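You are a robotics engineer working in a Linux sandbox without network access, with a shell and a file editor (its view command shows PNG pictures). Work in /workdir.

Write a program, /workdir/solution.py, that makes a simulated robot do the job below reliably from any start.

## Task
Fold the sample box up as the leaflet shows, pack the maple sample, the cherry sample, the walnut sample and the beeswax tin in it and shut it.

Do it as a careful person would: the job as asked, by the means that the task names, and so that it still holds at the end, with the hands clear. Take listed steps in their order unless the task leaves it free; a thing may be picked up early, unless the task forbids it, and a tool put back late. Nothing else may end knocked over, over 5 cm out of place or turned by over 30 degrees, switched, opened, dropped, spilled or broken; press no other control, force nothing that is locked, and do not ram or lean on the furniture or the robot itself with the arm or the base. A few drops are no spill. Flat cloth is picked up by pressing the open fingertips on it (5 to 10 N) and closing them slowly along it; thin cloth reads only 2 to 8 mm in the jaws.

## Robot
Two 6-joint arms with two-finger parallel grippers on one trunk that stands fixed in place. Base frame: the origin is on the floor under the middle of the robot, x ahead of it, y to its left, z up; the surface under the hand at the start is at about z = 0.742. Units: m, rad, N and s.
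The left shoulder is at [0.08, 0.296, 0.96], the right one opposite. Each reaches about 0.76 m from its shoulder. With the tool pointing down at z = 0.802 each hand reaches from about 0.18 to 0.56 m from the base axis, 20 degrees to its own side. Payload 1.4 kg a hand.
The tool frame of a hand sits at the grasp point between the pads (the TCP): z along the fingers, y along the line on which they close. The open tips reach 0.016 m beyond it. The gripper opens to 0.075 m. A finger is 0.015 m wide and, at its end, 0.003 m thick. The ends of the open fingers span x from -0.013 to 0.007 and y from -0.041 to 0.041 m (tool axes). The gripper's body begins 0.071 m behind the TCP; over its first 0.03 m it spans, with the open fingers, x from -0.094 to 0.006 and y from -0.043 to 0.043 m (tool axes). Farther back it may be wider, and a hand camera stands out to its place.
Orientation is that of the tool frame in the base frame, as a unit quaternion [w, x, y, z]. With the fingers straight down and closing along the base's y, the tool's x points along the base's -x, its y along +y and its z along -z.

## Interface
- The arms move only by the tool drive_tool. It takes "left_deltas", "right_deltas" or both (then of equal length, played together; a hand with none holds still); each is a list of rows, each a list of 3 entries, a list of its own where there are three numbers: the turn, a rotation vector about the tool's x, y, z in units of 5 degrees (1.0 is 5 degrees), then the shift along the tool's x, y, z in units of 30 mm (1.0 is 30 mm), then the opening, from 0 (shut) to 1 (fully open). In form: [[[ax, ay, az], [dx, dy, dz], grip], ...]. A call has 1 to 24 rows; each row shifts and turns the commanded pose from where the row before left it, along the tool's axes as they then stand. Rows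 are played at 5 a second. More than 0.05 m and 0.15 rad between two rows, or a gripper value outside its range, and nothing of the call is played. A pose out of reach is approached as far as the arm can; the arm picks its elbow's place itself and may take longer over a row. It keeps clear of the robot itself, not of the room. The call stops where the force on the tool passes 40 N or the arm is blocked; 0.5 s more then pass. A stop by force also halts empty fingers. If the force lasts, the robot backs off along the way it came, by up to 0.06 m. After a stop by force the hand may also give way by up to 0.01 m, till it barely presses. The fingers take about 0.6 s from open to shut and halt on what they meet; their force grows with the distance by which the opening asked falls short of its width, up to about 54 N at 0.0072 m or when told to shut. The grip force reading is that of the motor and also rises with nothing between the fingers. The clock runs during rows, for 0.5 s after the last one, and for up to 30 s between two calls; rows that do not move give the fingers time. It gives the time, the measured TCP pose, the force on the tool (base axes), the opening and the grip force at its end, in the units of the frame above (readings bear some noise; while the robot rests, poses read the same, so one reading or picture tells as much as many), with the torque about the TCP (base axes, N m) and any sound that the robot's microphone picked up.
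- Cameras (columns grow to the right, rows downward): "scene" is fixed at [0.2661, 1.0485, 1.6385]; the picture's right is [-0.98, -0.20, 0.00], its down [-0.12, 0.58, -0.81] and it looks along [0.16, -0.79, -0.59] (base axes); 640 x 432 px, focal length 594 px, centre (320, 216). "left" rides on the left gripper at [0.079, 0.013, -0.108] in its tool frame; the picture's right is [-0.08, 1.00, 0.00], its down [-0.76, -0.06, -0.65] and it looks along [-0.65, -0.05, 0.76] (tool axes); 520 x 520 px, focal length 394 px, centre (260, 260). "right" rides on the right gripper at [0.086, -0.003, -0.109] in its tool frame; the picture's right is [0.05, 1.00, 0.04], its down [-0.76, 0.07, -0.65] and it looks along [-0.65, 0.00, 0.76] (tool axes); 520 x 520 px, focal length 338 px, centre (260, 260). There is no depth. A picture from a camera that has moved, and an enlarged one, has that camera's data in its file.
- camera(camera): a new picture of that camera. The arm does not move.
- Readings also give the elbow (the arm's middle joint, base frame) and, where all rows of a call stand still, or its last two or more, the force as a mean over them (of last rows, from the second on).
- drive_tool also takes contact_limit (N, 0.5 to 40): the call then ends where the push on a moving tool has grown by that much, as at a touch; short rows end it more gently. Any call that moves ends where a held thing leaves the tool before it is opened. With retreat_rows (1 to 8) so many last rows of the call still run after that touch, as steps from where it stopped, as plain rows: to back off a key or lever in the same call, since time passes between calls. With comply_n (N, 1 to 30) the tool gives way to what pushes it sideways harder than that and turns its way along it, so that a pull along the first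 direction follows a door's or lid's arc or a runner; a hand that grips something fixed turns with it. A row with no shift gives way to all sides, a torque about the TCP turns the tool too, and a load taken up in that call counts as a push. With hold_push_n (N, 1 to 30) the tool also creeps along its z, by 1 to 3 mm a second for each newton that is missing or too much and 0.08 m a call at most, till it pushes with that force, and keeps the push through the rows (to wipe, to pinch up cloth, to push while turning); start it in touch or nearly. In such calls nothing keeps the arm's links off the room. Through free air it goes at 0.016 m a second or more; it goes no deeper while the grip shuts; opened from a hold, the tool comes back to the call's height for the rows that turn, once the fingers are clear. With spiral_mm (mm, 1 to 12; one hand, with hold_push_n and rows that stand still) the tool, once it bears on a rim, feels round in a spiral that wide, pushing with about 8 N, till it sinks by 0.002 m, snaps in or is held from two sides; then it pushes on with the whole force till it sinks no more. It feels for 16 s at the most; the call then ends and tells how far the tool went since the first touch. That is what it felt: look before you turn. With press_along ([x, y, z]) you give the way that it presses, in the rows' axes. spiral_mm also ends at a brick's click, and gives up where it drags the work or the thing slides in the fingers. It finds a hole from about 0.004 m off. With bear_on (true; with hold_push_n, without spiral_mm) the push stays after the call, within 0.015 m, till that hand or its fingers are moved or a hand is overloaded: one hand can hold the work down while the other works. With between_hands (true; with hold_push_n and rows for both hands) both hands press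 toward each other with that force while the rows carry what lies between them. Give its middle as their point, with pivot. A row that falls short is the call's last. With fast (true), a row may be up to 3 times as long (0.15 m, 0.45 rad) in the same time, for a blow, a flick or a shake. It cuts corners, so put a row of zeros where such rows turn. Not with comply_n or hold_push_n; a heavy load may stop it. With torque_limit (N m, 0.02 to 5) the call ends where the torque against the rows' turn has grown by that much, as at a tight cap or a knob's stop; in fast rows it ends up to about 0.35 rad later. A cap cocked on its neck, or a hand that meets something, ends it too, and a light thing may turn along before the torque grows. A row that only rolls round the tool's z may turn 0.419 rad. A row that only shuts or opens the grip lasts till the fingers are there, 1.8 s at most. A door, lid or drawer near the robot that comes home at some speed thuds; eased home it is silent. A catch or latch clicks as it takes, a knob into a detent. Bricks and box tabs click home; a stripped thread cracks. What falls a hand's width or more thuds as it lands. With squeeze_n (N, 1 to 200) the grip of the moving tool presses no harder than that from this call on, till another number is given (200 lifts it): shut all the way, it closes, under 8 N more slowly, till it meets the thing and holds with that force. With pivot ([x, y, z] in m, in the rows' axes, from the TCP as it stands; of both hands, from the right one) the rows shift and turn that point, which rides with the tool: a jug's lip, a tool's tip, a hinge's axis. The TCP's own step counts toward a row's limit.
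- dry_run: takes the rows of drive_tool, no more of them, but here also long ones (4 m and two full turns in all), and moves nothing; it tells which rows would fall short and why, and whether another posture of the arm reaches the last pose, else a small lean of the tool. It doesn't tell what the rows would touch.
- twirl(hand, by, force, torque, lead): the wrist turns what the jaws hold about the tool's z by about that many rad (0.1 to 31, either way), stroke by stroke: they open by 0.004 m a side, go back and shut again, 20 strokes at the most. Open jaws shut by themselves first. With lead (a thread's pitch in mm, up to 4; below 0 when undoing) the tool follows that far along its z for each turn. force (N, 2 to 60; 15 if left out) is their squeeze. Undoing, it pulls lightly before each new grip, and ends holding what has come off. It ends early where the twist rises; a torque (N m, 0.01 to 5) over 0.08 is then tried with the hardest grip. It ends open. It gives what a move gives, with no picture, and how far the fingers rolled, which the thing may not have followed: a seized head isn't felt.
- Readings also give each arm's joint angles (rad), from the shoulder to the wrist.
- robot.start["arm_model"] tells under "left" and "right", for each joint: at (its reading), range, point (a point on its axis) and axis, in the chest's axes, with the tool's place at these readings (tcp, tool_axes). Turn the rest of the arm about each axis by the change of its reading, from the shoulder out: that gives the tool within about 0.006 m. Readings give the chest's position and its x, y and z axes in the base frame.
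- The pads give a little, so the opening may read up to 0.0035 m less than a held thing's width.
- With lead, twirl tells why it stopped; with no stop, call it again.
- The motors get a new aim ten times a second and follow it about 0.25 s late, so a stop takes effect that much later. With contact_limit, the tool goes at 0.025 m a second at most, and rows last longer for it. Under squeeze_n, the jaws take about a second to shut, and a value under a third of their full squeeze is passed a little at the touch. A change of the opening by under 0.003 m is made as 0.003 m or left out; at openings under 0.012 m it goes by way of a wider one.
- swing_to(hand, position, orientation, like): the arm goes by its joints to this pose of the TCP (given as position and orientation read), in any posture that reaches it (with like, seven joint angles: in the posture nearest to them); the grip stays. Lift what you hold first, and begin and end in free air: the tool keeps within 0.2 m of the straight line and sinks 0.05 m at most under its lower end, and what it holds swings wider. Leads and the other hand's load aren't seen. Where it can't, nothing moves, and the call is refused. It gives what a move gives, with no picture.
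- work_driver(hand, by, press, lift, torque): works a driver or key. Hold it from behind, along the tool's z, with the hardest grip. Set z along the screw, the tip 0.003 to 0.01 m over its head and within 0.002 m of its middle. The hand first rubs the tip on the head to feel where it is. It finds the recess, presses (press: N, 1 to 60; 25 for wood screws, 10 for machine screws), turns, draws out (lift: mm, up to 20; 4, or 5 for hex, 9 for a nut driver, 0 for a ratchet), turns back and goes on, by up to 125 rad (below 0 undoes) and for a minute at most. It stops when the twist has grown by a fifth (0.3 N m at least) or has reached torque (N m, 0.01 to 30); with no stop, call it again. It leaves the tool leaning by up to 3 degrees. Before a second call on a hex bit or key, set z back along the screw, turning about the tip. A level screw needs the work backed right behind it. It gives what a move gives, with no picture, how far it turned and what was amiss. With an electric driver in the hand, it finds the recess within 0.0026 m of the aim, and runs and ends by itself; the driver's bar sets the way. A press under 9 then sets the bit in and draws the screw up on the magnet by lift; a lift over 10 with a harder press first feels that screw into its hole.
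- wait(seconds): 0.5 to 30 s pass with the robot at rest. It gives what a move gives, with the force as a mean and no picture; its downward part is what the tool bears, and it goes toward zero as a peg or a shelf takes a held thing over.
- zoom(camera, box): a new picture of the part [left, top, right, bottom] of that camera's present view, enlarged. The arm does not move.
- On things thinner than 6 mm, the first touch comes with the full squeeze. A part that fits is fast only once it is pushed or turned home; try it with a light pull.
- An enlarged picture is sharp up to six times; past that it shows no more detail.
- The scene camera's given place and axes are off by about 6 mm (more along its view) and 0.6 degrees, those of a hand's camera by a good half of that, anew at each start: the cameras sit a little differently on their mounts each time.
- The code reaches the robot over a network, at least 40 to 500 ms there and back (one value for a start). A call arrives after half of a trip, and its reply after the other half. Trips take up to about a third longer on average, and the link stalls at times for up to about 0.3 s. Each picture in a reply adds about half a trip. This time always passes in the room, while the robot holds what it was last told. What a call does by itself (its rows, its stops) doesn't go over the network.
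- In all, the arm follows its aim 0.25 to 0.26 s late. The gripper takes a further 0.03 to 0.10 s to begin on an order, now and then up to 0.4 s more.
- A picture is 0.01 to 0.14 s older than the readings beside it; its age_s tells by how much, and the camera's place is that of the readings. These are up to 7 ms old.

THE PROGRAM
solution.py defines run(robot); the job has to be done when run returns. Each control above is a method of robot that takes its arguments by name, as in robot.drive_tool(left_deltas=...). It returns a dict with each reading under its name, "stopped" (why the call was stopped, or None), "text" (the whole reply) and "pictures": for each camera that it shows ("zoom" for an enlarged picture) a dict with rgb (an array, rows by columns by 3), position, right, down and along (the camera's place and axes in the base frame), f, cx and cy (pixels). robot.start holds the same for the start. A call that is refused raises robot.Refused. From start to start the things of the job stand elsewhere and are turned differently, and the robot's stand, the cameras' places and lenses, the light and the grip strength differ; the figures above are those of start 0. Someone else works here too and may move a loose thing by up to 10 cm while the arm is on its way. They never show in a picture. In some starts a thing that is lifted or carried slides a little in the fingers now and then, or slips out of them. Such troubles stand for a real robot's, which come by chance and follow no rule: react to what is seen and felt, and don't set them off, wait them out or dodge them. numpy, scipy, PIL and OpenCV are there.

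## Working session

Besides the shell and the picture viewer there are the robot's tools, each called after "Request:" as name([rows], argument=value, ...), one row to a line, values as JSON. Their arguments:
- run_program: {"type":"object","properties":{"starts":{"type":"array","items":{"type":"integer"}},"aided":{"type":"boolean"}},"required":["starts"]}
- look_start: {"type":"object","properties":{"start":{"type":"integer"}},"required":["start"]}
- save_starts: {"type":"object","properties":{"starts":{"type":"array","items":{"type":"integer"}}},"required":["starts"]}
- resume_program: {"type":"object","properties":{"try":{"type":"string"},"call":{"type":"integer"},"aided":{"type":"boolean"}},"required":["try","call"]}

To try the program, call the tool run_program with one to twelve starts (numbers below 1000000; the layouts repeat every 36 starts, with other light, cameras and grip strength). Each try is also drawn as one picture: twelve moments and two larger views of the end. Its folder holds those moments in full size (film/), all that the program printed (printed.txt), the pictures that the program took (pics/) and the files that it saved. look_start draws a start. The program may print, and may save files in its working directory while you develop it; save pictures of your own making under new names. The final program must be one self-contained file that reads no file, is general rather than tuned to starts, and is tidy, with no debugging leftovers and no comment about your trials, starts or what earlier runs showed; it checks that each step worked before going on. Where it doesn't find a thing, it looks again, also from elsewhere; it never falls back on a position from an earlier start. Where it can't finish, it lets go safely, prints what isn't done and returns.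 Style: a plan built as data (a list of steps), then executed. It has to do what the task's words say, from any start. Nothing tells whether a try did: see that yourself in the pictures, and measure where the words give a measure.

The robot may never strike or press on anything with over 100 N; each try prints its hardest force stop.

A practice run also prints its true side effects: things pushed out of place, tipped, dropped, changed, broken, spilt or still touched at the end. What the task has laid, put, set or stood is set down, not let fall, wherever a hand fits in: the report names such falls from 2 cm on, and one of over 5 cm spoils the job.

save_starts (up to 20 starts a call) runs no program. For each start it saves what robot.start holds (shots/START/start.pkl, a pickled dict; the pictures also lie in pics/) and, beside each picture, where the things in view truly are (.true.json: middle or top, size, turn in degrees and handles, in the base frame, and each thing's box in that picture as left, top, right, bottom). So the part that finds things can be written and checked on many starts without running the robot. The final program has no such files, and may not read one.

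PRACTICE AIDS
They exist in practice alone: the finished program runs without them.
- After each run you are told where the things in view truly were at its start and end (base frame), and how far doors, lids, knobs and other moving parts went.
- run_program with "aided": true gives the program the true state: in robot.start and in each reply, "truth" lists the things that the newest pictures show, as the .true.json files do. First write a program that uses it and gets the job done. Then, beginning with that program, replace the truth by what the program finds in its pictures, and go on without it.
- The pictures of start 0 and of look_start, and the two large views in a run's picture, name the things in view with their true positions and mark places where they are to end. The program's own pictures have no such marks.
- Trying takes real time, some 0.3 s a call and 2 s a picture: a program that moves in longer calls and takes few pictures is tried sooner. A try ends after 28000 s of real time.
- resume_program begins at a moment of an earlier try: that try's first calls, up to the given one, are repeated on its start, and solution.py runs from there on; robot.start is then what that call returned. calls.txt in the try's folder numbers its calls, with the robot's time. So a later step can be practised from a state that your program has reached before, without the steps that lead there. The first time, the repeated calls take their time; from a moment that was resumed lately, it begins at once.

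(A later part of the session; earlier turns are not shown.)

```bash
cd /workdir && cat src/see.py src/arm.py src/space.py
```

```text
# ---------------------------------------------------------------- pictures

def camera_pose(picture):
    axes = np.array([picture["right"], picture["down"], picture["along"]], float).T
    return pose(Rotation.from_matrix(axes).as_matrix(), picture["position"])


def nudged(T, step):
    """The pose shifted and turned in its own axes."""
    return T @ pose(rot(step[3:6]), step[:3])


def sample(image, pixels):
    """Values of an image at places (column, row); the border repeats outside."""
    flat = np.asarray(pixels, np.float32).reshape(-1, pixels.shape[-2] if pixels.ndim > 2 else 1, 2)
    values = cv2.remap(image, flat[..., 0], flat[..., 1], cv2.INTER_CUBIC, borderMode=cv2.BORDER_REPLICATE)
    return values.reshape(pixels.shape[:-1] + image.shape[2:])


USUAL_TINT = (-0.14, 0.24)


class View:
    """A picture with the place it was taken from."""

    def __init__(self, picture, camera, place=None, tint=USUAL_TINT):
        self.camera = camera
        self.rgb = np.asarray(picture["rgb"], np.float32)
        self.f = picture["f"]
        self.centre = vec(picture["cx"] - 0.5, picture["cy"] - 0.5)
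        self.size = vec(*self.rgb.shape[1::-1])
        self.given = camera_pose(picture)
        self.place = self.given if place is None else place
        self.smooth = cv2.GaussianBlur(self.rgb, (0, 0), 0.7)
        red, blue = self.smooth[..., 0], self.smooth[..., 2]
        self.red = np.ascontiguousarray(red)
        self.brown = np.maximum(red - 0.5 * blue, 0)
        self.hidden = np.zeros(red.shape, np.uint8)
        self.balance(tint)

    def balance(self, tint):
        """Reckons the pixels' warmth, given that of the table and of the card in this camera."""
        red, blue = self.smooth[..., 0], self.smooth[..., 2]
        share = ((red - blue) / (red + blue + 20) - tint[0]) / (tint[1] - tint[0])
        self.warmth = (USUAL_TINT[0] + share * (USUAL_TINT[1] - USUAL_TINT[0])).astype(np.float32)

    def without_picture(self):
        bare = copy.copy(self)
        bare.rgb = bare.smooth = bare.red = bare.brown = bare.warmth = bare.hidden = None
        return bare

    def pixels(self, points, place=None):
        local = apply(inverse(self.place if place is None else place), points)
        return local[..., :2] / np.maximum(local[..., 2:], 1e-3) * self.f + self.centre

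    def shows(self, pixels):
        """Whether these places are in the picture and not behind the robot."""
        within = np.all((pixels > 2) & (pixels < self.size - 3), axis=-1)
        at = np.clip(np.round(pixels), 0, self.size - 1).astype(int)
        return within & (self.hidden[at[..., 1], at[..., 0]] == 0)

    def hide(self, balls):
        """Marks what these balls (x, y, z, radius) cover."""
        depths = apply(inverse(self.place), balls[:, :3])[:, 2]
        for pixel, depth, radius in zip(self.pixels(balls[:, :3]), depths, balls[:, 3]):
            slant = np.linalg.norm(self.rays(pixel))
            if depth > radius and slant < 2:
                cv2.circle(self.hidden, np.round(pixel).astype(int), int(self.f * radius / depth * slant) + 3, 1, -1)

    def hide_solids(self, solids, margin, place=None):
        """Marks what these convex solids, given by their corners, cover, and so many pixels around."""
        for corners in solids:
            hull = np.clip(cv2.convexHull(self.pixels(corners, place).astype(np.float32)), -5000, 5000).astype(np.int32)
            cv2.fillConvexPoly(self.hidden, hull, 1)
            cv2.polylines(self.hidden, [hull], True, 1, 2 * margin)

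    def rays(self, pixels):
        flat = (np.asarray(pixels, float) - self.centre) / self.f
        return np.concatenate([flat, np.ones_like(flat[..., :1])], -1) @ self.place[:3, :3].T

    def on_level(self, pixels, height):
        rays = self.rays(pixels)
        return self.place[:3, 3] + rays * (height - self.place[2, 3]) / rays[..., 2:]


def gripper_solids(gap):
    """Corner points (tool frame) of convex solids that cover a gripper."""
    def slab(z, x_from, x_to, y_from, y_to):
        return [(x, y, z) for x in (x_from, x_to) for y in (y_from, y_to)]
    half = gap / 2
    end = slab(0.016, -0.006, 0.005, half, half + 0.003)
    middle = slab(-0.012, -0.021, 0.007, half, half + 0.008)
    root = slab(-0.065, -0.075, 0.008, half, half + 0.026)
    solids = [np.array(part) * (1, side, 1) for side in (1, -1) for part in (end + middle, middle + root)]
    wide = max(0.046, half + 0.028)
    solids.append(np.array(slab(-0.060, -0.096, 0.008, -wide, wide) + slab(-0.095, -0.096, 0.008, -wide, wide)))
    return solids


def find_fingertips(opened, shut, camera_on_tool):
    """Where the outer edges of the fingers end in a picture with open and one with shut jaws."""
    found = []
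    for view, behind, y, sides in ((opened, shut, -0.039, [-1]), (opened, shut, 0.039, [1]),
                                   (shut, opened, 0.0, [-1, 1])):
        across, down = np.meshgrid(np.arange(-0.016, 0.016, 1e-4), np.arange(-0.012, 0.024, 1e-4))
        points = vec(0.005, y, 0.016) + across[..., None] * EY + down[..., None] * vec(-0.84, 0, -0.54)
        pixels = view.pixels(points, camera_on_tool)
        front, back = sample(view.smooth, pixels), sample(behind.smooth, pixels)
        change = cv2.GaussianBlur(np.linalg.norm(front - back, axis=2), (0, 0), 2)
        level = np.percentile(change[200:260], 85)
        if level < 25:
            return None
        _, labels = cv2.connectedComponents((change > level / 2).astype(np.uint8))
        finger = labels == labels[300, np.argmax(cv2.blur(change, (61, 1))[300])]
        top = np.argmax(finger.any(axis=1))
        if not 20 < top < 220:
            return None
        for side in sides:
            ends = [np.nonzero(row)[0][-1 if side > 0 else 0] for row in finger[top + 15:top + 46]]
            found.append(pixels[top + 30, int(round(np.mean(ends)))])
    return np.array(found)


HALF_OUTLINE = np.array([
    (0, -187.3), (35, -187.3), (38, -190.3), (68, -190.3), (71, -187.3), (91, -187.3), (93.5, -139.5),
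    (93.5, -132.5), (99.5, -132.5), (99.5, -137), (135.5, -137), (145.5, -117), (145.5, -78), (147.5, -78),
    (147.5, 78), (145.5, 78), (145.5, 117), (135.5, 137), (99.5, 137), (92, 138.5), (103, 142), (115, 151.5),
    (126, 167), (135, 186), (135, 262), (92, 278.7), (92, 285.5), (87.5, 285.5), (76, 328), (0, 328)]) / 1000
OUTLINE = np.vstack([HALF_OUTLINE, HALF_OUTLINE[::-1] * (-1, 1)])
CARD = 0.003


def outline_samples():
    points, normals = [], []
    for a, b in zip(OUTLINE[:-1], OUTLINE[1:]):
        length = np.linalg.norm(b - a)
        for run in np.arange(0.003, length - 0.002, 0.003) if length > 0.015 else ():
            way = (b - a) / length
            points.append([*(a + way * run), CARD / 2])
            normals.append([way[1], -way[0], 0])
    return np.array(points), np.array(normals)


def match_blank(views, level, middle, reach, headings):
    """The pose of the flat blank that best fits the colours around a place, and how well (0 to 1)."""
    cell, radius = 0.004, 0.34
    steps = np.arange(-reach - radius, reach + radius, cell)
    x, y = np.meshgrid(middle[0] + steps, middle[1] + steps)
    ground = np.stack([x, y, np.full_like(x, level)], -1)
    evidence = np.zeros(x.shape, np.float32)
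    for view in views:
        pixels = view.pixels(ground)
        warmth = sample(view.warmth, pixels)
        evidence += view.shows(pixels) * ((warmth > 0.09) * 1.0 - (warmth < 0.01))
    evidence = np.clip(evidence, -1, 1)
    size, centre = int(2 * radius / cell), vec(0, 0.07)
    best = (-1.0, None)
    for heading in headings:
        R = turn(EZ, heading)
        inside = np.zeros((size, size), np.uint8)
        cv2.fillPoly(inside, [np.round(((OUTLINE - centre) @ R[:2, :2].T + radius) / cell).astype(np.int32)], 1)
        disc = cv2.getStructuringElement(cv2.MORPH_ELLIPSE, (13, 13))
        template = (2.0 * inside - cv2.dilate(inside, disc) - 0.7 * cv2.erode(inside, disc)).astype(np.float32)
        _, score, _, corner = cv2.minMaxLoc(cv2.matchTemplate(evidence, template, cv2.TM_CCORR))
        score /= np.abs(template).sum()
        if score > best[0]:
            place = ground[corner[1], corner[0]] + (radius, radius, 0) - R[:, :2] @ centre
            best = (score, pose(R, place))
    return best[1], best[0]


def match_near(view, blank):
    heading = np.degrees(np.arctan2(blank[1, 0], blank[0, 0]))
    return match_blank([view], blank[2, 3], apply(blank, (0, 0.07, 0)), 0.07, heading + np.arange(-12, 13, 2))


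def fit_blank(view, guess, searches=(0.016, 0.010, 0.005, 0.003, 0.003)):
    """The flat blank's pose in the camera's frame, with its covariance, from the outline."""
    points, normals = outline_samples()
    index, B = np.arange(len(points)), guess
    for search in searches:
        offsets = np.linspace(-search, search, 49)
        pixels = view.pixels(apply(B, points[:, None] + normals[:, None] * offsets[:, None]))
        profile = sample(view.red if search < 0.004 else view.warmth, pixels)
        at = np.argmin(cv2.blur(np.gradient(profile, axis=1), (5, 1)), axis=1)
        seen = pixels[index, at]
        outer, inner = (view.pixels(apply(B, points + normals * (offsets[at] + d)[:, None])) for d in (0.007, -0.004))
        warm_out, warm_in = sample(view.warmth, outer), sample(view.warmth, inner)
        good = (view.shows(outer) & view.shows(inner) & (warm_in - warm_out > 0.16) & (warm_out < 0.03)
                & (at > 2) & (at < 46))
        if good.sum() < 60:
            return None
        along = view.pixels(apply(B, points + 1e-3 * np.cross(EZ, normals))) - view.pixels(apply(B, points))
        across = (along[:, ::-1] * (1, -1) / np.linalg.norm(along, axis=1)[:, None])[good]

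        def misses(step):
            gaps = seen[good] - view.pixels(apply(nudged(B, step), points[good]))
            return np.concatenate([(gaps * across).sum(axis=1), step * vec(1, 1, 1, 0.3, 0.3, 0.3) * 2e4 * search])
        fit = least_squares(misses, np.zeros(6), loss="cauchy", f_scale=150 * search)
        B = nudged(B, fit.x)
    if np.sum(np.abs(fit.fun[:-6]) < 0.7) < max(60, 0.7 * good.sum()):
        return None
    return inverse(view.place) @ B, 0.5 * np.linalg.inv(fit.jac[:-6].T @ fit.jac[:-6] + np.eye(6))


# ---------------------------------------------------------------- arms

# Kinds of error between an arm's readings and its true place: slots and usual size.
OFFSET, GAIN, SAG, PLAY, FOOT, MOUNT, LENGTH = (slice(6 * k, 6 * k + 6) for k in range(7))
ERROR_SPREAD = np.concatenate([
    np.radians([1.0, 1.0, 1.0, 2.5, 2.5, 2.5]),
    [0.006] * 6,
    np.radians([0.01, 0.08, 0.08, 0.3, 0.3, 0.01]),
    np.radians([0.05, 0.01, 0.01, 0.08, 0.08, 0.08]),
    [0.005] * 3, np.radians([1.0, 1.2, 0.3]),
    [0.003] * 3, np.radians([0.4] * 3),
    [0.003] * 6])
ERROR_USUAL = np.zeros(len(ERROR_SPREAD))
ERROR_USUAL[SAG] = np.radians([0, 0.05, 0.05, 0.25, 0.25, 0])
ERROR_USUAL[PLAY] = np.radians([0.13, 0, 0, 0.12, 0.12, 0.05])
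LINK_WEIGHTS = vec(0, 14, 10, 4.5, 4, 7)
CARRIES = np.triu(np.ones((6, 6)))
STIFFNESS = vec(80, 80, 80, 10, 10, 10)
FLEX = np.radians([0.05, 0.05, 0.05, 0.25, 0.25, 0.25])
FRICTION = vec(0.4, 0.6, 0.6, 0.06, 0.06, 0.06)
DEAD_BAND = 0.004


class Arm:
    """One arm: where its tool truly is for given motor angles, and the reverse."""

    def __init__(self, start, hand):
        self.hand = hand
        self.side = 1 if hand == "left" else -1
        self.chain = Chain(start, hand)
        self.errors = ERROR_USUAL.copy()
        self.mount = inverse(read_pose(start, hand)) @ camera_pose(start["pictures"][hand])
        self.sent = read_pose(start, hand)
        self.aim = self.chain.solve(self.sent, read_joints(start, hand))[0]
        self.grip = min(1.0, start[hand + "_finger_gap"] / 0.0745)
        self.load, self.drift = np.zeros(6), np.zeros(6)
        self.held = np.zeros((0, 4))
        self.adrift = False

    def restart(self, q):
        """Takes these motor angles for the command, after the robot has set it by itself."""
        self.aim, self.sent, self.load, self.adrift = q, self.chain.forward(q), np.zeros(6), True

    def frames(self, q, errors=None, swing=0.0):
        """True pose of the tool, true joint points and axes."""
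        e = self.errors if errors is None else errors
        T, points, axes = self.chain.frames(q)
        middles = (points + np.vstack([points[1:], apply(T, (-0.04, 0, -0.05))])) / 2
        lever = CARRIES @ (middles * LINK_WEIGHTS[:, None]) - points * (CARRIES @ LINK_WEIGHTS)[:, None]
        load = lever[:, 0] * axes[:, 1] - lever[:, 1] * axes[:, 0]
        lean = np.tanh(load / 0.05)
        lean[0] = -swing
        bent = q + e[OFFSET] + e[GAIN] * (q - vec(0.5, 0.6, 1.4, 1, 1.5, 0)) + e[SAG] * load + e[PLAY] * lean
        T, points, axes = self.chain.frames(bent)
        T[:3, 3] += e[LENGTH] @ np.diff(np.vstack([points, T[:3, 3]]), axis=0)
        foot = about(points[0], rot(e[FOOT][3:]))
        foot[:3, 3] += e[FOOT][:3]
        return foot @ T, apply(foot, points), axes @ foot[:3, :3].T

    def tool(self, q):
        return self.frames(q)[0]

    def beyond(self, q, load):
        """The motor angles to ask for so that the soft joints stay at q while the tool exerts a load."""
        return q + self.chain.jacobian(q)[1].T @ load * (1 / STIFFNESS + FLEX)

    def short_of(self, q):
        """The motor angles that would give the same pose as these without the present load."""
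        return q - self.chain.jacobian(q)[1].T @ self.load * FLEX

    def camera_on_tool(self, errors=None):
        e = (self.errors if errors is None else errors)[MOUNT]
        return self.mount @ pose(rot(e[3:]), e[:3])

    def solve(self, goal, seed, margin=0.02):
        """Motor angles that bring the tool truly to the pose, and what is left over (m)."""
        q, miss = np.array(seed, float), 0.0
        for _ in range(4):
            before = q
            q, miss = self.chain.solve(goal @ inverse(self.tool(q)) @ self.chain.forward(q), q, margin)
            if np.abs(q - before).max() < 4e-3:
                break
        return q, miss


# ---------------------------------------------------------------- free space

def hand_balls(gap, camera):
    """Balls (x, y, z, radius in the tool frame) that cover a hand and its camera."""
    half = gap / 2
    finger = [(-0.001, 0.0015, 0.012, 0.005), (-0.004, 0.002, 0.002, 0.009), (-0.008, 0.004, -0.014, 0.014),
              (-0.019, 0.004, -0.017, 0.012), (-0.008, 0.008, -0.034, 0.015), (-0.034, 0.008, -0.038, 0.016),
              (-0.008, 0.013, -0.062, 0.019), (-0.033, 0.013, -0.060, 0.018), (-0.058, 0.013, -0.063, 0.018),
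              (-0.082, 0.013, -0.070, 0.018)]
    balls = [(x, side * (half + y), z, r) for x, y, z, r in finger for side in (1, -1)]
    balls += [(x, y, -0.085, 0.026) for x in (-0.013, -0.044, -0.075) for y in (-0.026, 0.026)]
    balls += [(-0.044, 0, -0.115, 0.036), (-0.044, 0, -0.15, 0.036), (-0.044, 0, -0.185, 0.04), (-0.085, 0, -0.11, 0.02)]
    rod = vec(-0.02, 0, -0.125)
    balls += [(*(rod + (camera - rod) * share), 0.011) for share in (0.2, 0.4, 0.6, 0.8)]
    return np.array(balls + [(*(camera + vec(0.008, 0, -0.01)), 0.021)])


def arm_balls(arm, q, gap):
    """Balls (base frame) that cover an arm from the shoulder to the fingertips."""
    T, points, axes = arm.frames(q)
    hand = np.vstack([hand_balls(gap, arm.mount[:3, 3]), arm.held])
    hand[:, :3] = apply(T, hand[:, :3])
    forearm = points[2] + rot(-axes[2] * 1.33) @ unit(points[3] - points[2]) * 0.06
    links = [(*(a + (b - a) * share), radius) for a, b, count, radius in
             ((points[1], points[2], 6, 0.046), (forearm, points[3], 7, 0.041), (points[3], points[4], 3, 0.042))
             for share in np.linspace(0, 1, count)]
    return np.vstack([hand, links[1:]])


class Block:
    """An obstacle: a cuboid given by its pose and its extent in that frame."""

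    def __init__(self, place, low, high):
        self.into = inverse(place)
        self.middle, self.half = (vec(*high) + low) / 2, (vec(*high) - low) / 2

    def clearance(self, balls):
        beyond = np.abs(apply(self.into, balls[:, :3]) - self.middle) - self.half
        return np.min(np.linalg.norm(np.maximum(beyond, 0), axis=1) + np.minimum(beyond.max(axis=1), 0) - balls[:, 3])


class Balls:
    """An obstacle made of balls."""

    def __init__(self, balls):
        self.balls = balls

    def clearance(self, balls):
        return np.min(cdist(balls[:, :3], self.balls[:, :3]) - balls[:, 3:] - self.balls[:, 3])


def floor(level):
    """The obstacle that fills everything ahead of the robot up to a level."""
    return Block(np.eye(4), (0.1, -2, 0), (2, 2, level))


TRUNK = [Block(np.eye(4), (-0.2, -0.41, 0.798), (0.16, 0.41, 0.86)),
         Block(np.eye(4), (-0.12, -0.06, 0.0), (0.03, 0.06, 1.6))]


def find_way(arm, goal, gap, obstacles, wish=0.025):
    """Motor angles to pass through from the arm's aim to a goal, clear of the obstacles; None if there's no way."""
    def room(q):
        balls = arm_balls(arm, q, gap)
        return min(obstacle.clearance(balls) for obstacle in obstacles)

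    start = arm.aim
    ends = [(q, min(wish, room(q) - 0.002)) for q in (start, goal)]

    def free(q):
        return room(q) > min([wish] + [least + 0.04 * np.abs(q - end).max() for end, least in ends])

    def straight(a, b):
        shares = np.linspace(0, 1, 2 + int(np.abs(b - a) @ vec(1, 1, 1, 0.6, 0.5, 0.35) / 0.05))[1:]
        return all(free(a + (b - a) * share) for share in random.permutation(shares))

    random = np.random.default_rng(0)
    if straight(start, goal):
        return [goal]
    trees = [[(start, None)], [(goal, None)]]
    for attempt in range(1500):
        tree, other = trees[attempt % 2], trees[1 - attempt % 2]
        spread = min(1.0, 0.2 + attempt / 150) * vec(0.5, 0.6, 0.6, 0.7, 0.6, 0.7)
        aim = start + (goal - start) * random.uniform() + random.normal(size=6) * spread - vec(0, 0.2, 0, 0, 0, 0)
        near = min(tree, key=lambda node: np.abs(node[0] - aim).sum())
        q = near[0] + (aim - near[0]) * random.choice([0.25, 0.5, 1.0])
        q = np.clip(q, arm.chain.low + SAFE_FROM_LOW, arm.chain.high - SAFE_FROM_HIGH)
        if not straight(near[0], q):
            continue
        tree.append((q, near))
        for link in (other[0], min(other, key=lambda node: np.abs(node[0] - q).sum())):
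            if straight(q, link[0]):
                halves = []
                for node in (tree[-1], link)[::1 - 2 * (attempt % 2)]:
                    halves.append([])
                    while node:
                        halves[-1].append(node[0])
                        node = node[1]
                stops, way = halves[0][::-1] + halves[1], []
                while len(stops) > 1:
                    stops = stops[next(k for k in range(len(stops) - 1, 0, -1) if k == 1 or straight(stops[0], stops[k])):]
                    way.append(stops[0])
                return way
    return None


SAFE_FROM_LOW = vec(0.1, 0.3, 0.35, 0.1, 0.3, 0.05)
SAFE_FROM_HIGH = vec(0.1, 0.1, 0.3, 0.06, 0.3, 0.05)
```

```bash
cd /workdir && cat src/items.py src/carton.py
```

```text
# ---------------------------------------------------------------- the table and the things on it

CELL = 0.004
GROUND = np.stack(np.meshgrid(np.arange(0.08, 1.0, CELL), np.arange(-0.8, 0.8, CELL), 0.0, indexing="ij"), -1)[:, :, 0]
SAMPLES = ("maple sample", "cherry sample", "walnut sample")
TIN = "beeswax tin"


def disc(diameter):
    return cv2.getStructuringElement(cv2.MORPH_ELLIPSE, (int(diameter / CELL) | 1,) * 2)


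def cells(points):
    """Row and column in GROUND under these points."""
    return np.clip(np.round((points[..., :2] - GROUND[0, 0, :2]) / CELL), 0, vec(*GROUND.shape[:2]) - 1).astype(np.int32)


def largest_patch(mask, least_width):
    mask = cv2.morphologyEx(mask.astype(np.uint8), cv2.MORPH_OPEN, disc(least_width))
    _, labels = cv2.connectedComponents(mask)
    return labels == 1 + np.argmax(np.bincount(labels.ravel(), minlength=2)[1:])


def cells_within(points):
    """Mask of the cells inside the convex hull of these points."""
    mask = np.zeros(GROUND.shape[:2], np.uint8)
    return cv2.fillConvexPoly(mask, cv2.convexHull(np.ascontiguousarray(cells(points)[:, ::-1])), 1)


class Tabletop:
    """A map of the table: how far each place is from its rim and from the leaflet, which is an obstacle."""

    def __init__(self, views, level, blank):
        bare, other = np.zeros((2, *GROUND.shape[:2]))
        for view in views:
            pixels = view.pixels(GROUND + level * EZ)
            shown, cold = view.shows(pixels), sample(view.warmth, pixels) < -0.075
            bare, other = bare + (shown & cold), other + (shown & ~cold)
        card = cv2.dilate(cells_within(apply(blank, outline_samples()[0])), disc(0.02)) > 0
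        table = largest_patch((bare > other) | card, 0.03) & ~card
        if not table.any():
            raise Failure("the table isn't seen")
        table = cells_within(GROUND[table])
        self.from_rim = cv2.distanceTransform(table, cv2.DIST_L2, 5) * CELL
        leaflet = largest_patch((table > 0) & ~card & (4 * bare < other), 0.05)
        self.from_leaflet = cv2.distanceTransform(np.uint8(~leaflet), cv2.DIST_L2, 5) * CELL - 0.01
        self.top = level + 0.3

    def room(self, points):
        """How far the bare table reaches round all of these points."""
        return np.min(np.minimum(self.from_rim[tuple(cells(points).T)], self.from_leaflet[tuple(cells(points).T)]))

    def clearance(self, balls):
        aside = self.from_leaflet[tuple(cells(balls).T)]
        return np.min(np.hypot(np.maximum(aside, 0), np.maximum(balls[:, 2] - self.top, 0)) - balls[:, 3])


class Item:
    """A thing to pack: a sample or the round tin, with the pose of the middle of its underside."""

    def __init__(self, is_round, place):
        self.is_round, self.place = is_round, place
        self.usual = vec(0.05, 0.05, 0.019) if is_round else vec(0.1, 0.04, 0.018)
        self.size = self.usual
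        self.quality, self.colour = 0.0, np.ones(3)

    def block(self):
        return Block(self.place, self.size * (-0.5, -0.5, 0), self.size * (0.5, 0.5, 1))

    def balls(self, place=None):
        """Balls that about cover it."""
        spots = [(0, 0)] if self.is_round else [(x, y) for x in (-0.4, -0.13, 0.13, 0.4) for y in (-0.25, 0.25)]
        spots += [(0.28 * cosd(angle), 0.28 * sind(angle)) for angle in range(0, 360, 60) if self.is_round]
        points = apply(self.place if place is None else place, np.array([(x, y, 0.7) for x, y in spots]) * self.size)
        return np.column_stack([points, np.full(len(points), 0.0125)])

    def corners(self, place=None):
        shares = np.array(list(itertools.product((-0.5, 0.5), (-0.5, 0.5), (0, 1))))
        return apply(self.place if place is None else place, shares * self.size)

    def distance(self, other):
        return np.linalg.norm(self.place[:2, 3] - other.place[:2, 3])

    def rim(self):
        """Marks round the top, as shares of its size, and the way outward at each."""
        if self.is_round:
            out = np.array([(cosd(angle), sind(angle), 0) for angle in range(0, 360, 9)])
            return out / 2 + EZ, out
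        marks = [(side * way / 2 + run * np.cross(EZ, way) + EZ, side * way) for way, count in ((EX, 8), (EY, 14))
                 for side in (1, -1) for run in np.linspace(-0.42, 0.42, count)]
        return map(np.array, zip(*marks))

    def fit(self, view):
        """Fits place and size to the edges in a picture, and notes how well that went and the top's colour."""
        marks, out = self.rim()
        eye = apply(inverse(self.place), view.place[:3, 3])
        facing = (np.sum((eye - marks * self.size) * out, axis=1) > 0.15 * eye[2]) & (not self.is_round)
        marks, out = np.vstack([marks, marks[facing] - EZ]), np.vstack([out, out[facing]])

        def placed(step):
            return nudged(self.place, vec(step[0], step[1], 0, 0, 0, step[2] / 0.04)), self.usual * (1 + step[3] / 0.04)

        def contrast(step, widths):
            place, size = placed(step)
            pixels = view.pixels(apply(place, (marks * size)[:, None] + out[:, None] * np.outer((1, -1), widths).reshape(-1, 1)))
            outer, inner = np.split(sample(view.smooth, pixels), 2, axis=1)
            change = np.linalg.norm((outer - inner) / (outer + inner + 20), axis=2)
            return np.tanh(change / 0.2).mean(axis=1)[view.shows(pixels).all(axis=1)]

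        step = np.zeros(4)
        for width in (0.003, 0.0015, 0.0007, 0.0003):
            moves = [vec(*move) * width for move in itertools.product((0, -1, 1), repeat=4) if np.count_nonzero(move) < 3]
            for _ in range(6):
                options = [step + move for move in moves if abs(step[3] + move[3]) < 0.006 and not (self.is_round and move[2])]
                best = int(np.argmax([contrast(option, (0.0008, 0.001 + width, 0.001 + 2 * width)).sum() for option in options]))
                step = options[best]
                if best == 0:
                    break
        self.quality = np.sum(contrast(step, (0.002,)) > 0.3) / len(marks)
        self.place, self.size = placed(step)
        top, around = (np.median(sample(view.smooth, view.pixels(apply(self.place, marks * self.size + out * run))), axis=0)
                       for run in (-0.007, 0.02))
        self.colour = top / (around + 5)


def spot_items(view, level):
    """The samples and tins that a picture shows lying on the table."""
    pixels = view.pixels(GROUND + (level + 0.012) * EZ)
    shown, warmth = view.shows(pixels), sample(view.warmth, pixels)
    shown &= np.linalg.norm(GROUND[..., :2] - view.place[:2, 3], axis=-1) < 2 * (view.place[2, 3] - level)
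    warm, cold = (np.float32(shown * np.clip(share, 0, 1)) for share in ((warmth + 0.07) / 0.07, (-0.03 - warmth) / 0.05))
    offsets = np.stack(np.meshgrid(*[np.arange(-22, 23) * CELL] * 2, indexing="ij"), -1)
    found = []
    for is_round, headings in ((False, range(0, 180, 10)), (True, (0,))):
        scores = []
        for heading in headings:
            beyond = (np.linalg.norm(offsets, axis=-1) - 0.025 if is_round else
                      np.max(np.abs(offsets @ turn(EZ, heading)[:2, :2]) - (0.05, 0.02), axis=-1))
            inside, ring = (cv2.filter2D(values, -1, np.float32(kernel / kernel.sum())) for values, kernel in
                            ((warm, beyond < -0.003), (cold, np.abs(beyond - 0.013) < 0.008)))
            scores.append(np.where(inside > 0.8, 2 * inside + ring - 2, 0))
        best, heading = np.max(scores, axis=0), np.argmax(scores, axis=0)
        while best.max() > 0.55:
            at = np.unravel_index(best.argmax(), best.shape)
            item = Item(is_round, pose(turn(EZ, headings[heading[at]]), GROUND[at] + level * EZ))
            item.fit(view)
            best[np.linalg.norm(GROUND - GROUND[at], axis=-1) < 0.035] = 0
            yellow = item.colour[1] > 1.5 * item.colour[2]
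            if item.quality > 0.7 and (yellow or not is_round) and all(
                    other.block().clearance(item.balls()) > -0.012 for other in found):
                item.quality -= np.linalg.norm(view.place[:3, 3] - item.place[:3, 3]) / view.f * 100
                found.append(item)
    return found


# ---------------------------------------------------------------- the box

def both_halves(*corners):
    return [(-u, v) for u, v in corners[::-1]] + list(corners)


# The blank in mm; u across, v toward the lid. Name: (parent, point on the crease, way out from it, outline).
MIDDLE_PANELS = {
    "base": (None, (0, 0), (0, 1), both_halves((96.5, -81.5), (96.5, 81.5))),
    "front wall": ("base", (0, -81.5), (0, -1), both_halves((98, -132.5), (98, -81.5))),
    "wall top": ("front wall", (0, -132.5), (0, -1), both_halves((93.5, -139.5), (93.5, -132.5))),
    "inner wall": ("wall top", (0, -139.5), (0, -1), both_halves((91, -187.3), (93.5, -139.5))),
    "back wall": ("base", (0, 81.5), (0, 1), both_halves((96.7, 81.5), (96.7, 132.5))),
    "lid": ("back wall", (0, 132.5), (0, 1), both_halves((92, 132.5), (92, 285.5))),
    "flap": ("lid", (0, 285.5), (0, 1), both_halves((87.5, 285.5), (76, 328)))}
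PAIRED_PANELS = {
    "side": ("base", (96.5, 0), (1, 0), [(96.5, -78), (147.5, -78), (147.5, 78), (96.5, 78)]),
    "front ear": ("side", (96.5, -78), (0, -1), [(99.5, -78), (99.5, -137), (135.5, -137), (145.5, -117), (145.5, -78)]),
    "back ear": ("side", (96.5, 78), (0, 1), [(99.5, 78), (99.5, 137), (135.5, 137), (145.5, 117), (145.5, 78)]),
    "wing": ("lid", (92, 209), (1, 0),
             [(92, 138.5), (103, 142), (115, 151.5), (126, 167), (135, 186), (135, 262), (92, 278.7)])}


class Panel:
    """A stiff piece of the blank, in the flat blank's frame."""

    def __init__(self, parent, crease, out, outline, mirror=1):
        self.parent = parent
        self.crease, self.out = vec(mirror * crease[0], crease[1], 0) / 1000, vec(mirror * out[0], out[1], 0)
        self.axis = np.cross(self.out, EZ)
        self.corners = np.array([(mirror * u, v, 0) for u, v in outline]) / 1000
        self.length = np.max((self.corners - self.crease) @ self.out)
        normals, levels, marks, ways, self.beside = [EZ, -EZ], [CARD / 2] * 2, [], [], []
        for a, b in zip(self.corners, np.roll(self.corners, -1, axis=0)):
            normal = unit(np.cross(b - a, EZ))
            normals.append(normal * np.sign(normal @ (a - self.corners.mean(axis=0))))
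            levels.append(normals[-1] @ a)
            self.beside.append((a + b) / 2 + 0.0003 * normals[-1])
            count = int(np.linalg.norm(b - a) / 0.0065)
            for share in (np.arange(count) + 0.5) / count:
                marks += [a + (b - a) * share + face * CARD / 2 * EZ for face in (1, -1)]
                ways += [unit(b - a)] * 2
        self.normals, self.levels, self.marks, self.ways = map(np.array, (normals, levels, marks, ways))


class Carton:
    """The box: where its base lies and how far each crease is bent, in degrees."""

    def __init__(self, place):
        self.place = place
        self.near = 1 if place[0, 0] < 0 else -1
        self.panels = {name: Panel(*shape) for name, shape in MIDDLE_PANELS.items()}
        for word, mirror in (("near", self.near), ("far", -self.near)):
            for name, (parent, *shape) in PAIRED_PANELS.items():
                self.panels[f"{word} {name}"] = Panel(f"{word} side" if parent == "side" else parent, *shape, mirror)
        for panel in self.panels.values():
            joined = [any(np.all(other.normals @ point < other.levels) for other in self.panels.values()) for point in panel.beside]
            panel.kinds = 1 + np.array([True, True, *joined])
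        self.angles = dict.fromkeys(self.panels, 0.0)
        self.locked = set()

    def way(self, nearer, lidward, up):
        return self.place[:3, :3] @ vec(self.near * nearer, lidward, up)

    def at(self, nearer, lidward, up):
        """A point given in mm from the middle of the base."""
        return self.place[:3, 3] + self.way(nearer, lidward, up) / 1000

    def measure(self, point):
        """The reverse of at."""
        return apply(inverse(self.place), point) * (1000 * self.near, 1000, 1000)

    def frames(self, changes=None):
        angles, frames = {**self.angles, **(changes or {})}, {None: self.place}
        for name, panel in self.panels.items():
            frames[name] = frames[panel.parent] @ about(panel.crease, turn(panel.axis, angles[name]))
        return frames

    def carried_by(self, *names):
        names = list(names)
        for other, panel in self.panels.items():
            if panel.parent in names:
                names.append(other)
        return names

    def solids(self):
        frames = self.frames()
        return [apply(frames[name], panel.corners) for name, panel in self.panels.items()]

    def corners(self):
        return np.vstack(self.solids())

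    def blocks(self, changes=None, but=()):
        frames = self.frames(changes)
        return [Block(frames[name], panel.corners.min(axis=0) - CARD / 2 * EZ, panel.corners.max(axis=0) + CARD / 2 * EZ)
                for name, panel in self.panels.items() if name not in but]

    def trace(self, frames, eye, rays):
        """For each ray, the depth at which it meets the card, and what it meets: 2 a face or crease, 1 a cut edge, 0 nothing."""
        depth, kind = np.full(len(rays), 9.0), np.zeros(len(rays), int)
        for name, panel in self.panels.items():
            slope = rays @ frames[name][:3, :3] @ panel.normals.T + 1e-12
            reach = (panel.levels - panel.normals @ apply(inverse(frames[name]), eye)) / slope
            entries = np.where(slope < 0, reach, -9.0)
            entry = entries.max(axis=1)
            hit = (entry > 0) & (entry < np.where(slope > 0, reach, 9.0).min(axis=1)) & (entry < depth)
            depth[hit], kind[hit] = entry[hit], panel.kinds[entries[hit].argmax(axis=1)]
        return depth, kind

    def edges(self, view, frames, names):
        """The visible marks on these panels' edges: panel, point, pixel, ways along and across, brighter side."""
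        owners = np.concatenate([[name] * len(self.panels[name].marks) for name in names])
        points = np.vstack([apply(frames[name], self.panels[name].marks) for name in names])
        ways = np.vstack([self.panels[name].ways @ frames[name][:3, :3].T for name in names])
        pixels, depth = view.pixels(points), apply(inverse(view.place), points)[:, 2]
        along = view.pixels(points + 0.001 * ways) - pixels
        keep = view.shows(pixels) & (depth > 0.03) & (np.linalg.norm(along, axis=1) * depth > 3e-4 * view.f)
        owners, points, pixels, depth, along = (part[keep] for part in (owners, points, pixels, depth, along))
        across = along[:, ::-1] * (1, -1) / np.linalg.norm(along, axis=1, keepdims=True)
        (depth_a, kind_a), (depth_b, kind_b) = (
            self.trace(frames, view.place[:3, 3], view.rays(pixels + side * across)) for side in (-0.7, 0.7))
        keep = (np.minimum(depth_a, depth_b) > depth - 0.004) & ((kind_a != kind_b) | (np.abs(depth_a - depth_b) > 0.012))
        return [part[keep] for part in (owners, points, pixels, along, across, np.sign(kind_a - kind_b))]

    def contrast(self, view, edges, offsets):
        """How much each mark looks like its edge at these offsets (pixels) across it."""
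        _, _, pixels, along, across, sign = edges
        steps = np.concatenate([offsets - 1, offsets + 1])
        line = pixels[:, None] + across[:, None] * steps[:, None]
        before, after = np.split(sum(sample(view.brown, line + along[:, None] * run) for run in range(-3, 4)) / 7, 2, axis=1)
        change = (before - after) / (before + after + 20)
        return np.where(sign[:, None] == 0, np.abs(change), change * sign[:, None])

    def search(self, views, name, spans):
        """Sets a crease, and those in doubt beyond it, to the angles that the pictures bear out best. Gives the score."""
        beyond = [other for other in self.carried_by(name)[1:] if other in spans]
        following = [other for other in beyond if not any(other in self.carried_by(between)[1:] for between in beyond)]
        panels = [panel for panel in self.carried_by(name) if panel not in self.carried_by(*beyond)]
        candidates = np.arange(spans[name][0], spans[name][1] + 1, 1.0 if "lid" in panels else 1.5)
        scores, outcomes, guesses = -0.002 * np.abs(candidates - self.angles[name]), [], self.angles
        for k, angle in enumerate(candidates):
            for view in views:
                edges = self.edges(view, self.frames({name: angle}), panels)
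                if len(edges[0]):
                    contrast = self.contrast(view, edges, np.arange(-2.0, 2.1)).max(axis=1)
                    scores[k] += np.sum(np.clip(contrast, 0, 0.11) - 0.065)
        scores = np.convolve(np.pad(scores, 1, "edge"), [0.5, 1, 0.5], "valid")
        for _ in range(4 if following else 1):
            best = np.argmax(scores)
            self.angles = {**guesses, name: float(candidates[best])}
            outcomes.append((scores[best] + sum(self.search(views, other, spans) for other in following), self.angles))
            scores[np.abs(candidates - candidates[best]) < 7] = -np.inf
        score, self.angles = max(outcomes, key=lambda outcome: outcome[0])
        return score

    def shift(self, views, names, reach):
        """Moves the model over the table to where the pictures' card-coloured parts are."""
        frames, middle = self.frames(), self.at(0, 40, 0)
        step = max(0.003, reach / 15)
        steps = step * np.arange(-round(reach / step), round(reach / step) + 1)
        angles = 333 * steps
        moves = np.array([(x, y, 0) for x in steps for y in steps])
        scores = -0.1 * np.abs(angles)[:, None] - 40 * np.linalg.norm(moves, axis=1)
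        for view in views:
            _, points, pixels, _, across, _ = self.edges(view, frames, names)
            inward = across * 2 * step * view.f / apply(inverse(view.place), points)[:, 2:]
            ahead, behind = (self.trace(frames, view.place[:3, 3], view.rays(pixels + k * inward))[1] > 0 for k in (1, -1))
            inward, points = (inward * np.where(ahead, 1, -1)[:, None])[ahead != behind], points[ahead != behind]
            card = np.clip(view.warmth, -0.04, 0.14)
            for k, angle in enumerate(angles if len(points) else ()):
                pixels = view.pixels(apply(about(middle, turn(EZ, angle)), points) + moves[:, None])
                fit = sum(sample(card, pixels + run * inward) - sample(card, pixels - run * inward) for run in (0.4, 1))
                scores[k] += np.sum(np.where(view.shows(pixels), fit, 0.2), axis=1)
        k, move = np.unravel_index(scores.argmax(), scores.shape)
        self.place = pose(None, moves[move]) @ about(middle, turn(EZ, angles[k])) @ self.place

    def track(self, views, unsure, reach):
        """Finds the box again; unsure gives the span of angles in which to look for the creases that were worked."""
        sure = [name for name in self.panels if name not in self.carried_by(*unsure)]
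        self.shift(views, sure, reach)
        if reach > 0.05:
            self.shift(views, sure, 0.021)
        self.refine(views, sure, (), (0.008, 0.005, 0.003, 0.002))
        for name in unsure:
            if self.panels[name].parent in sure:
                self.search(views, name, unsure)
        tally = self.refine(views, list(self.panels), unsure, (0.004, 0.003))
        astray = [name for name, (fitting, sought) in tally.items() if name not in (*unsure, *self.locked)
                  and abs(self.angles[name]) > 5 and fitting < 0.4 * sought - 4]
        for name in astray:
            self.search(views, name, {name: (self.angles[name] - 24, self.angles[name] + 24)})
        return self.refine(views, list(self.panels), (*unsure, *astray), (0.002, 0.0015))

    def refine(self, views, names, unsure, searches):
        """Fits place and angles to the edges. Tells for each panel how many marks fit and how many were looked for."""
        creases = list(self.panels)[1:]
        loose = [4 if name in unsure else 0.001 if name in self.locked or abs(self.angles[name]) < 0.01 else 0.8 for name in creases]
        spread = np.concatenate([[0.01, 0.01, 0.05], np.radians(loose)] + [
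            np.repeat((0.004, 0.003) if view.camera == "scene" else (0.001, 0.005), 3) for view in views])
        total = np.zeros(len(spread))
        for search in searches:
            frames, rows, gaps, tally = self.frames(), [np.diag(1 / spread)], [-total / spread], {}
            for k, view in enumerate(views):
                edges = owners, points, pixels, _, across, _ = self.edges(view, frames, names)
                if not len(owners):
                    continue
                scale = view.f / apply(inverse(view.place), points)[:, 2]
                window = np.maximum(search * scale, 2.0)
                offsets = np.arange(-np.ceil(window.max()), np.ceil(window.max()) + 0.1, 0.25)
                contrast = self.contrast(view, edges, offsets) * np.maximum(1 - 0.5 * (offsets / window[:, None]) ** 4, 0)
                gap, noise = offsets[contrast.argmax(axis=1)], np.maximum(0.0006 * scale, 0.7)
                weight = np.clip(contrast.max(axis=1) / 0.06 - 0.5, 0, 1) / (1 + (2 * gap / window) ** 2) / noise
                motions = [EX + 0 * points, EY + 0 * points, np.cross(EZ, points - self.place[:3, 3])]
                for name in creases:
                    panel, T = self.panels[name], frames[name]
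                    motions.append(np.cross(T[:3, :3] @ panel.axis, points - apply(T, panel.crease))
                                   * np.isin(owners, self.carried_by(name))[:, None])
                for other in range(len(views)):
                    motions += [-(other == k) * (axis + 0 * points) for axis in np.eye(3)]
                    motions += [-(other == k) * np.cross(axis, points - view.place[:3, 3]) for axis in np.eye(3)]
                slopes = np.sum((view.pixels(points + 1e-5 * np.array(motions)) - pixels) * across, axis=2).T * 1e5
                rows.append(slopes * weight[:, None])
                gaps.append(gap * weight)
                fits = (contrast.max(axis=1) > 0.05) & (np.abs(gap) < 1.7 * noise)
                for name in self.panels:
                    tally[name] = tally.get(name, 0) + vec(fits[owners == name].sum(), np.sum(owners == name))
            step = np.linalg.lstsq(np.vstack(rows), np.concatenate(gaps), rcond=None)[0]
            total += step
            self.place = pose(rot(EZ * step[2]) @ self.place[:3, :3], self.place[:3, 3] + (*step[:2], 0))
            for name, change in zip(creases, step[3:]):
                self.angles[name] += np.degrees(change)
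            for view, change in zip(views, step[3 + len(creases):].reshape(-1, 6)):
                view.place = pose(rot(change[3:]) @ view.place[:3, :3], view.place[:3, 3] + change[:3])
        return {name: tally.get(name, vec(0, 0)) for name in self.panels}
```

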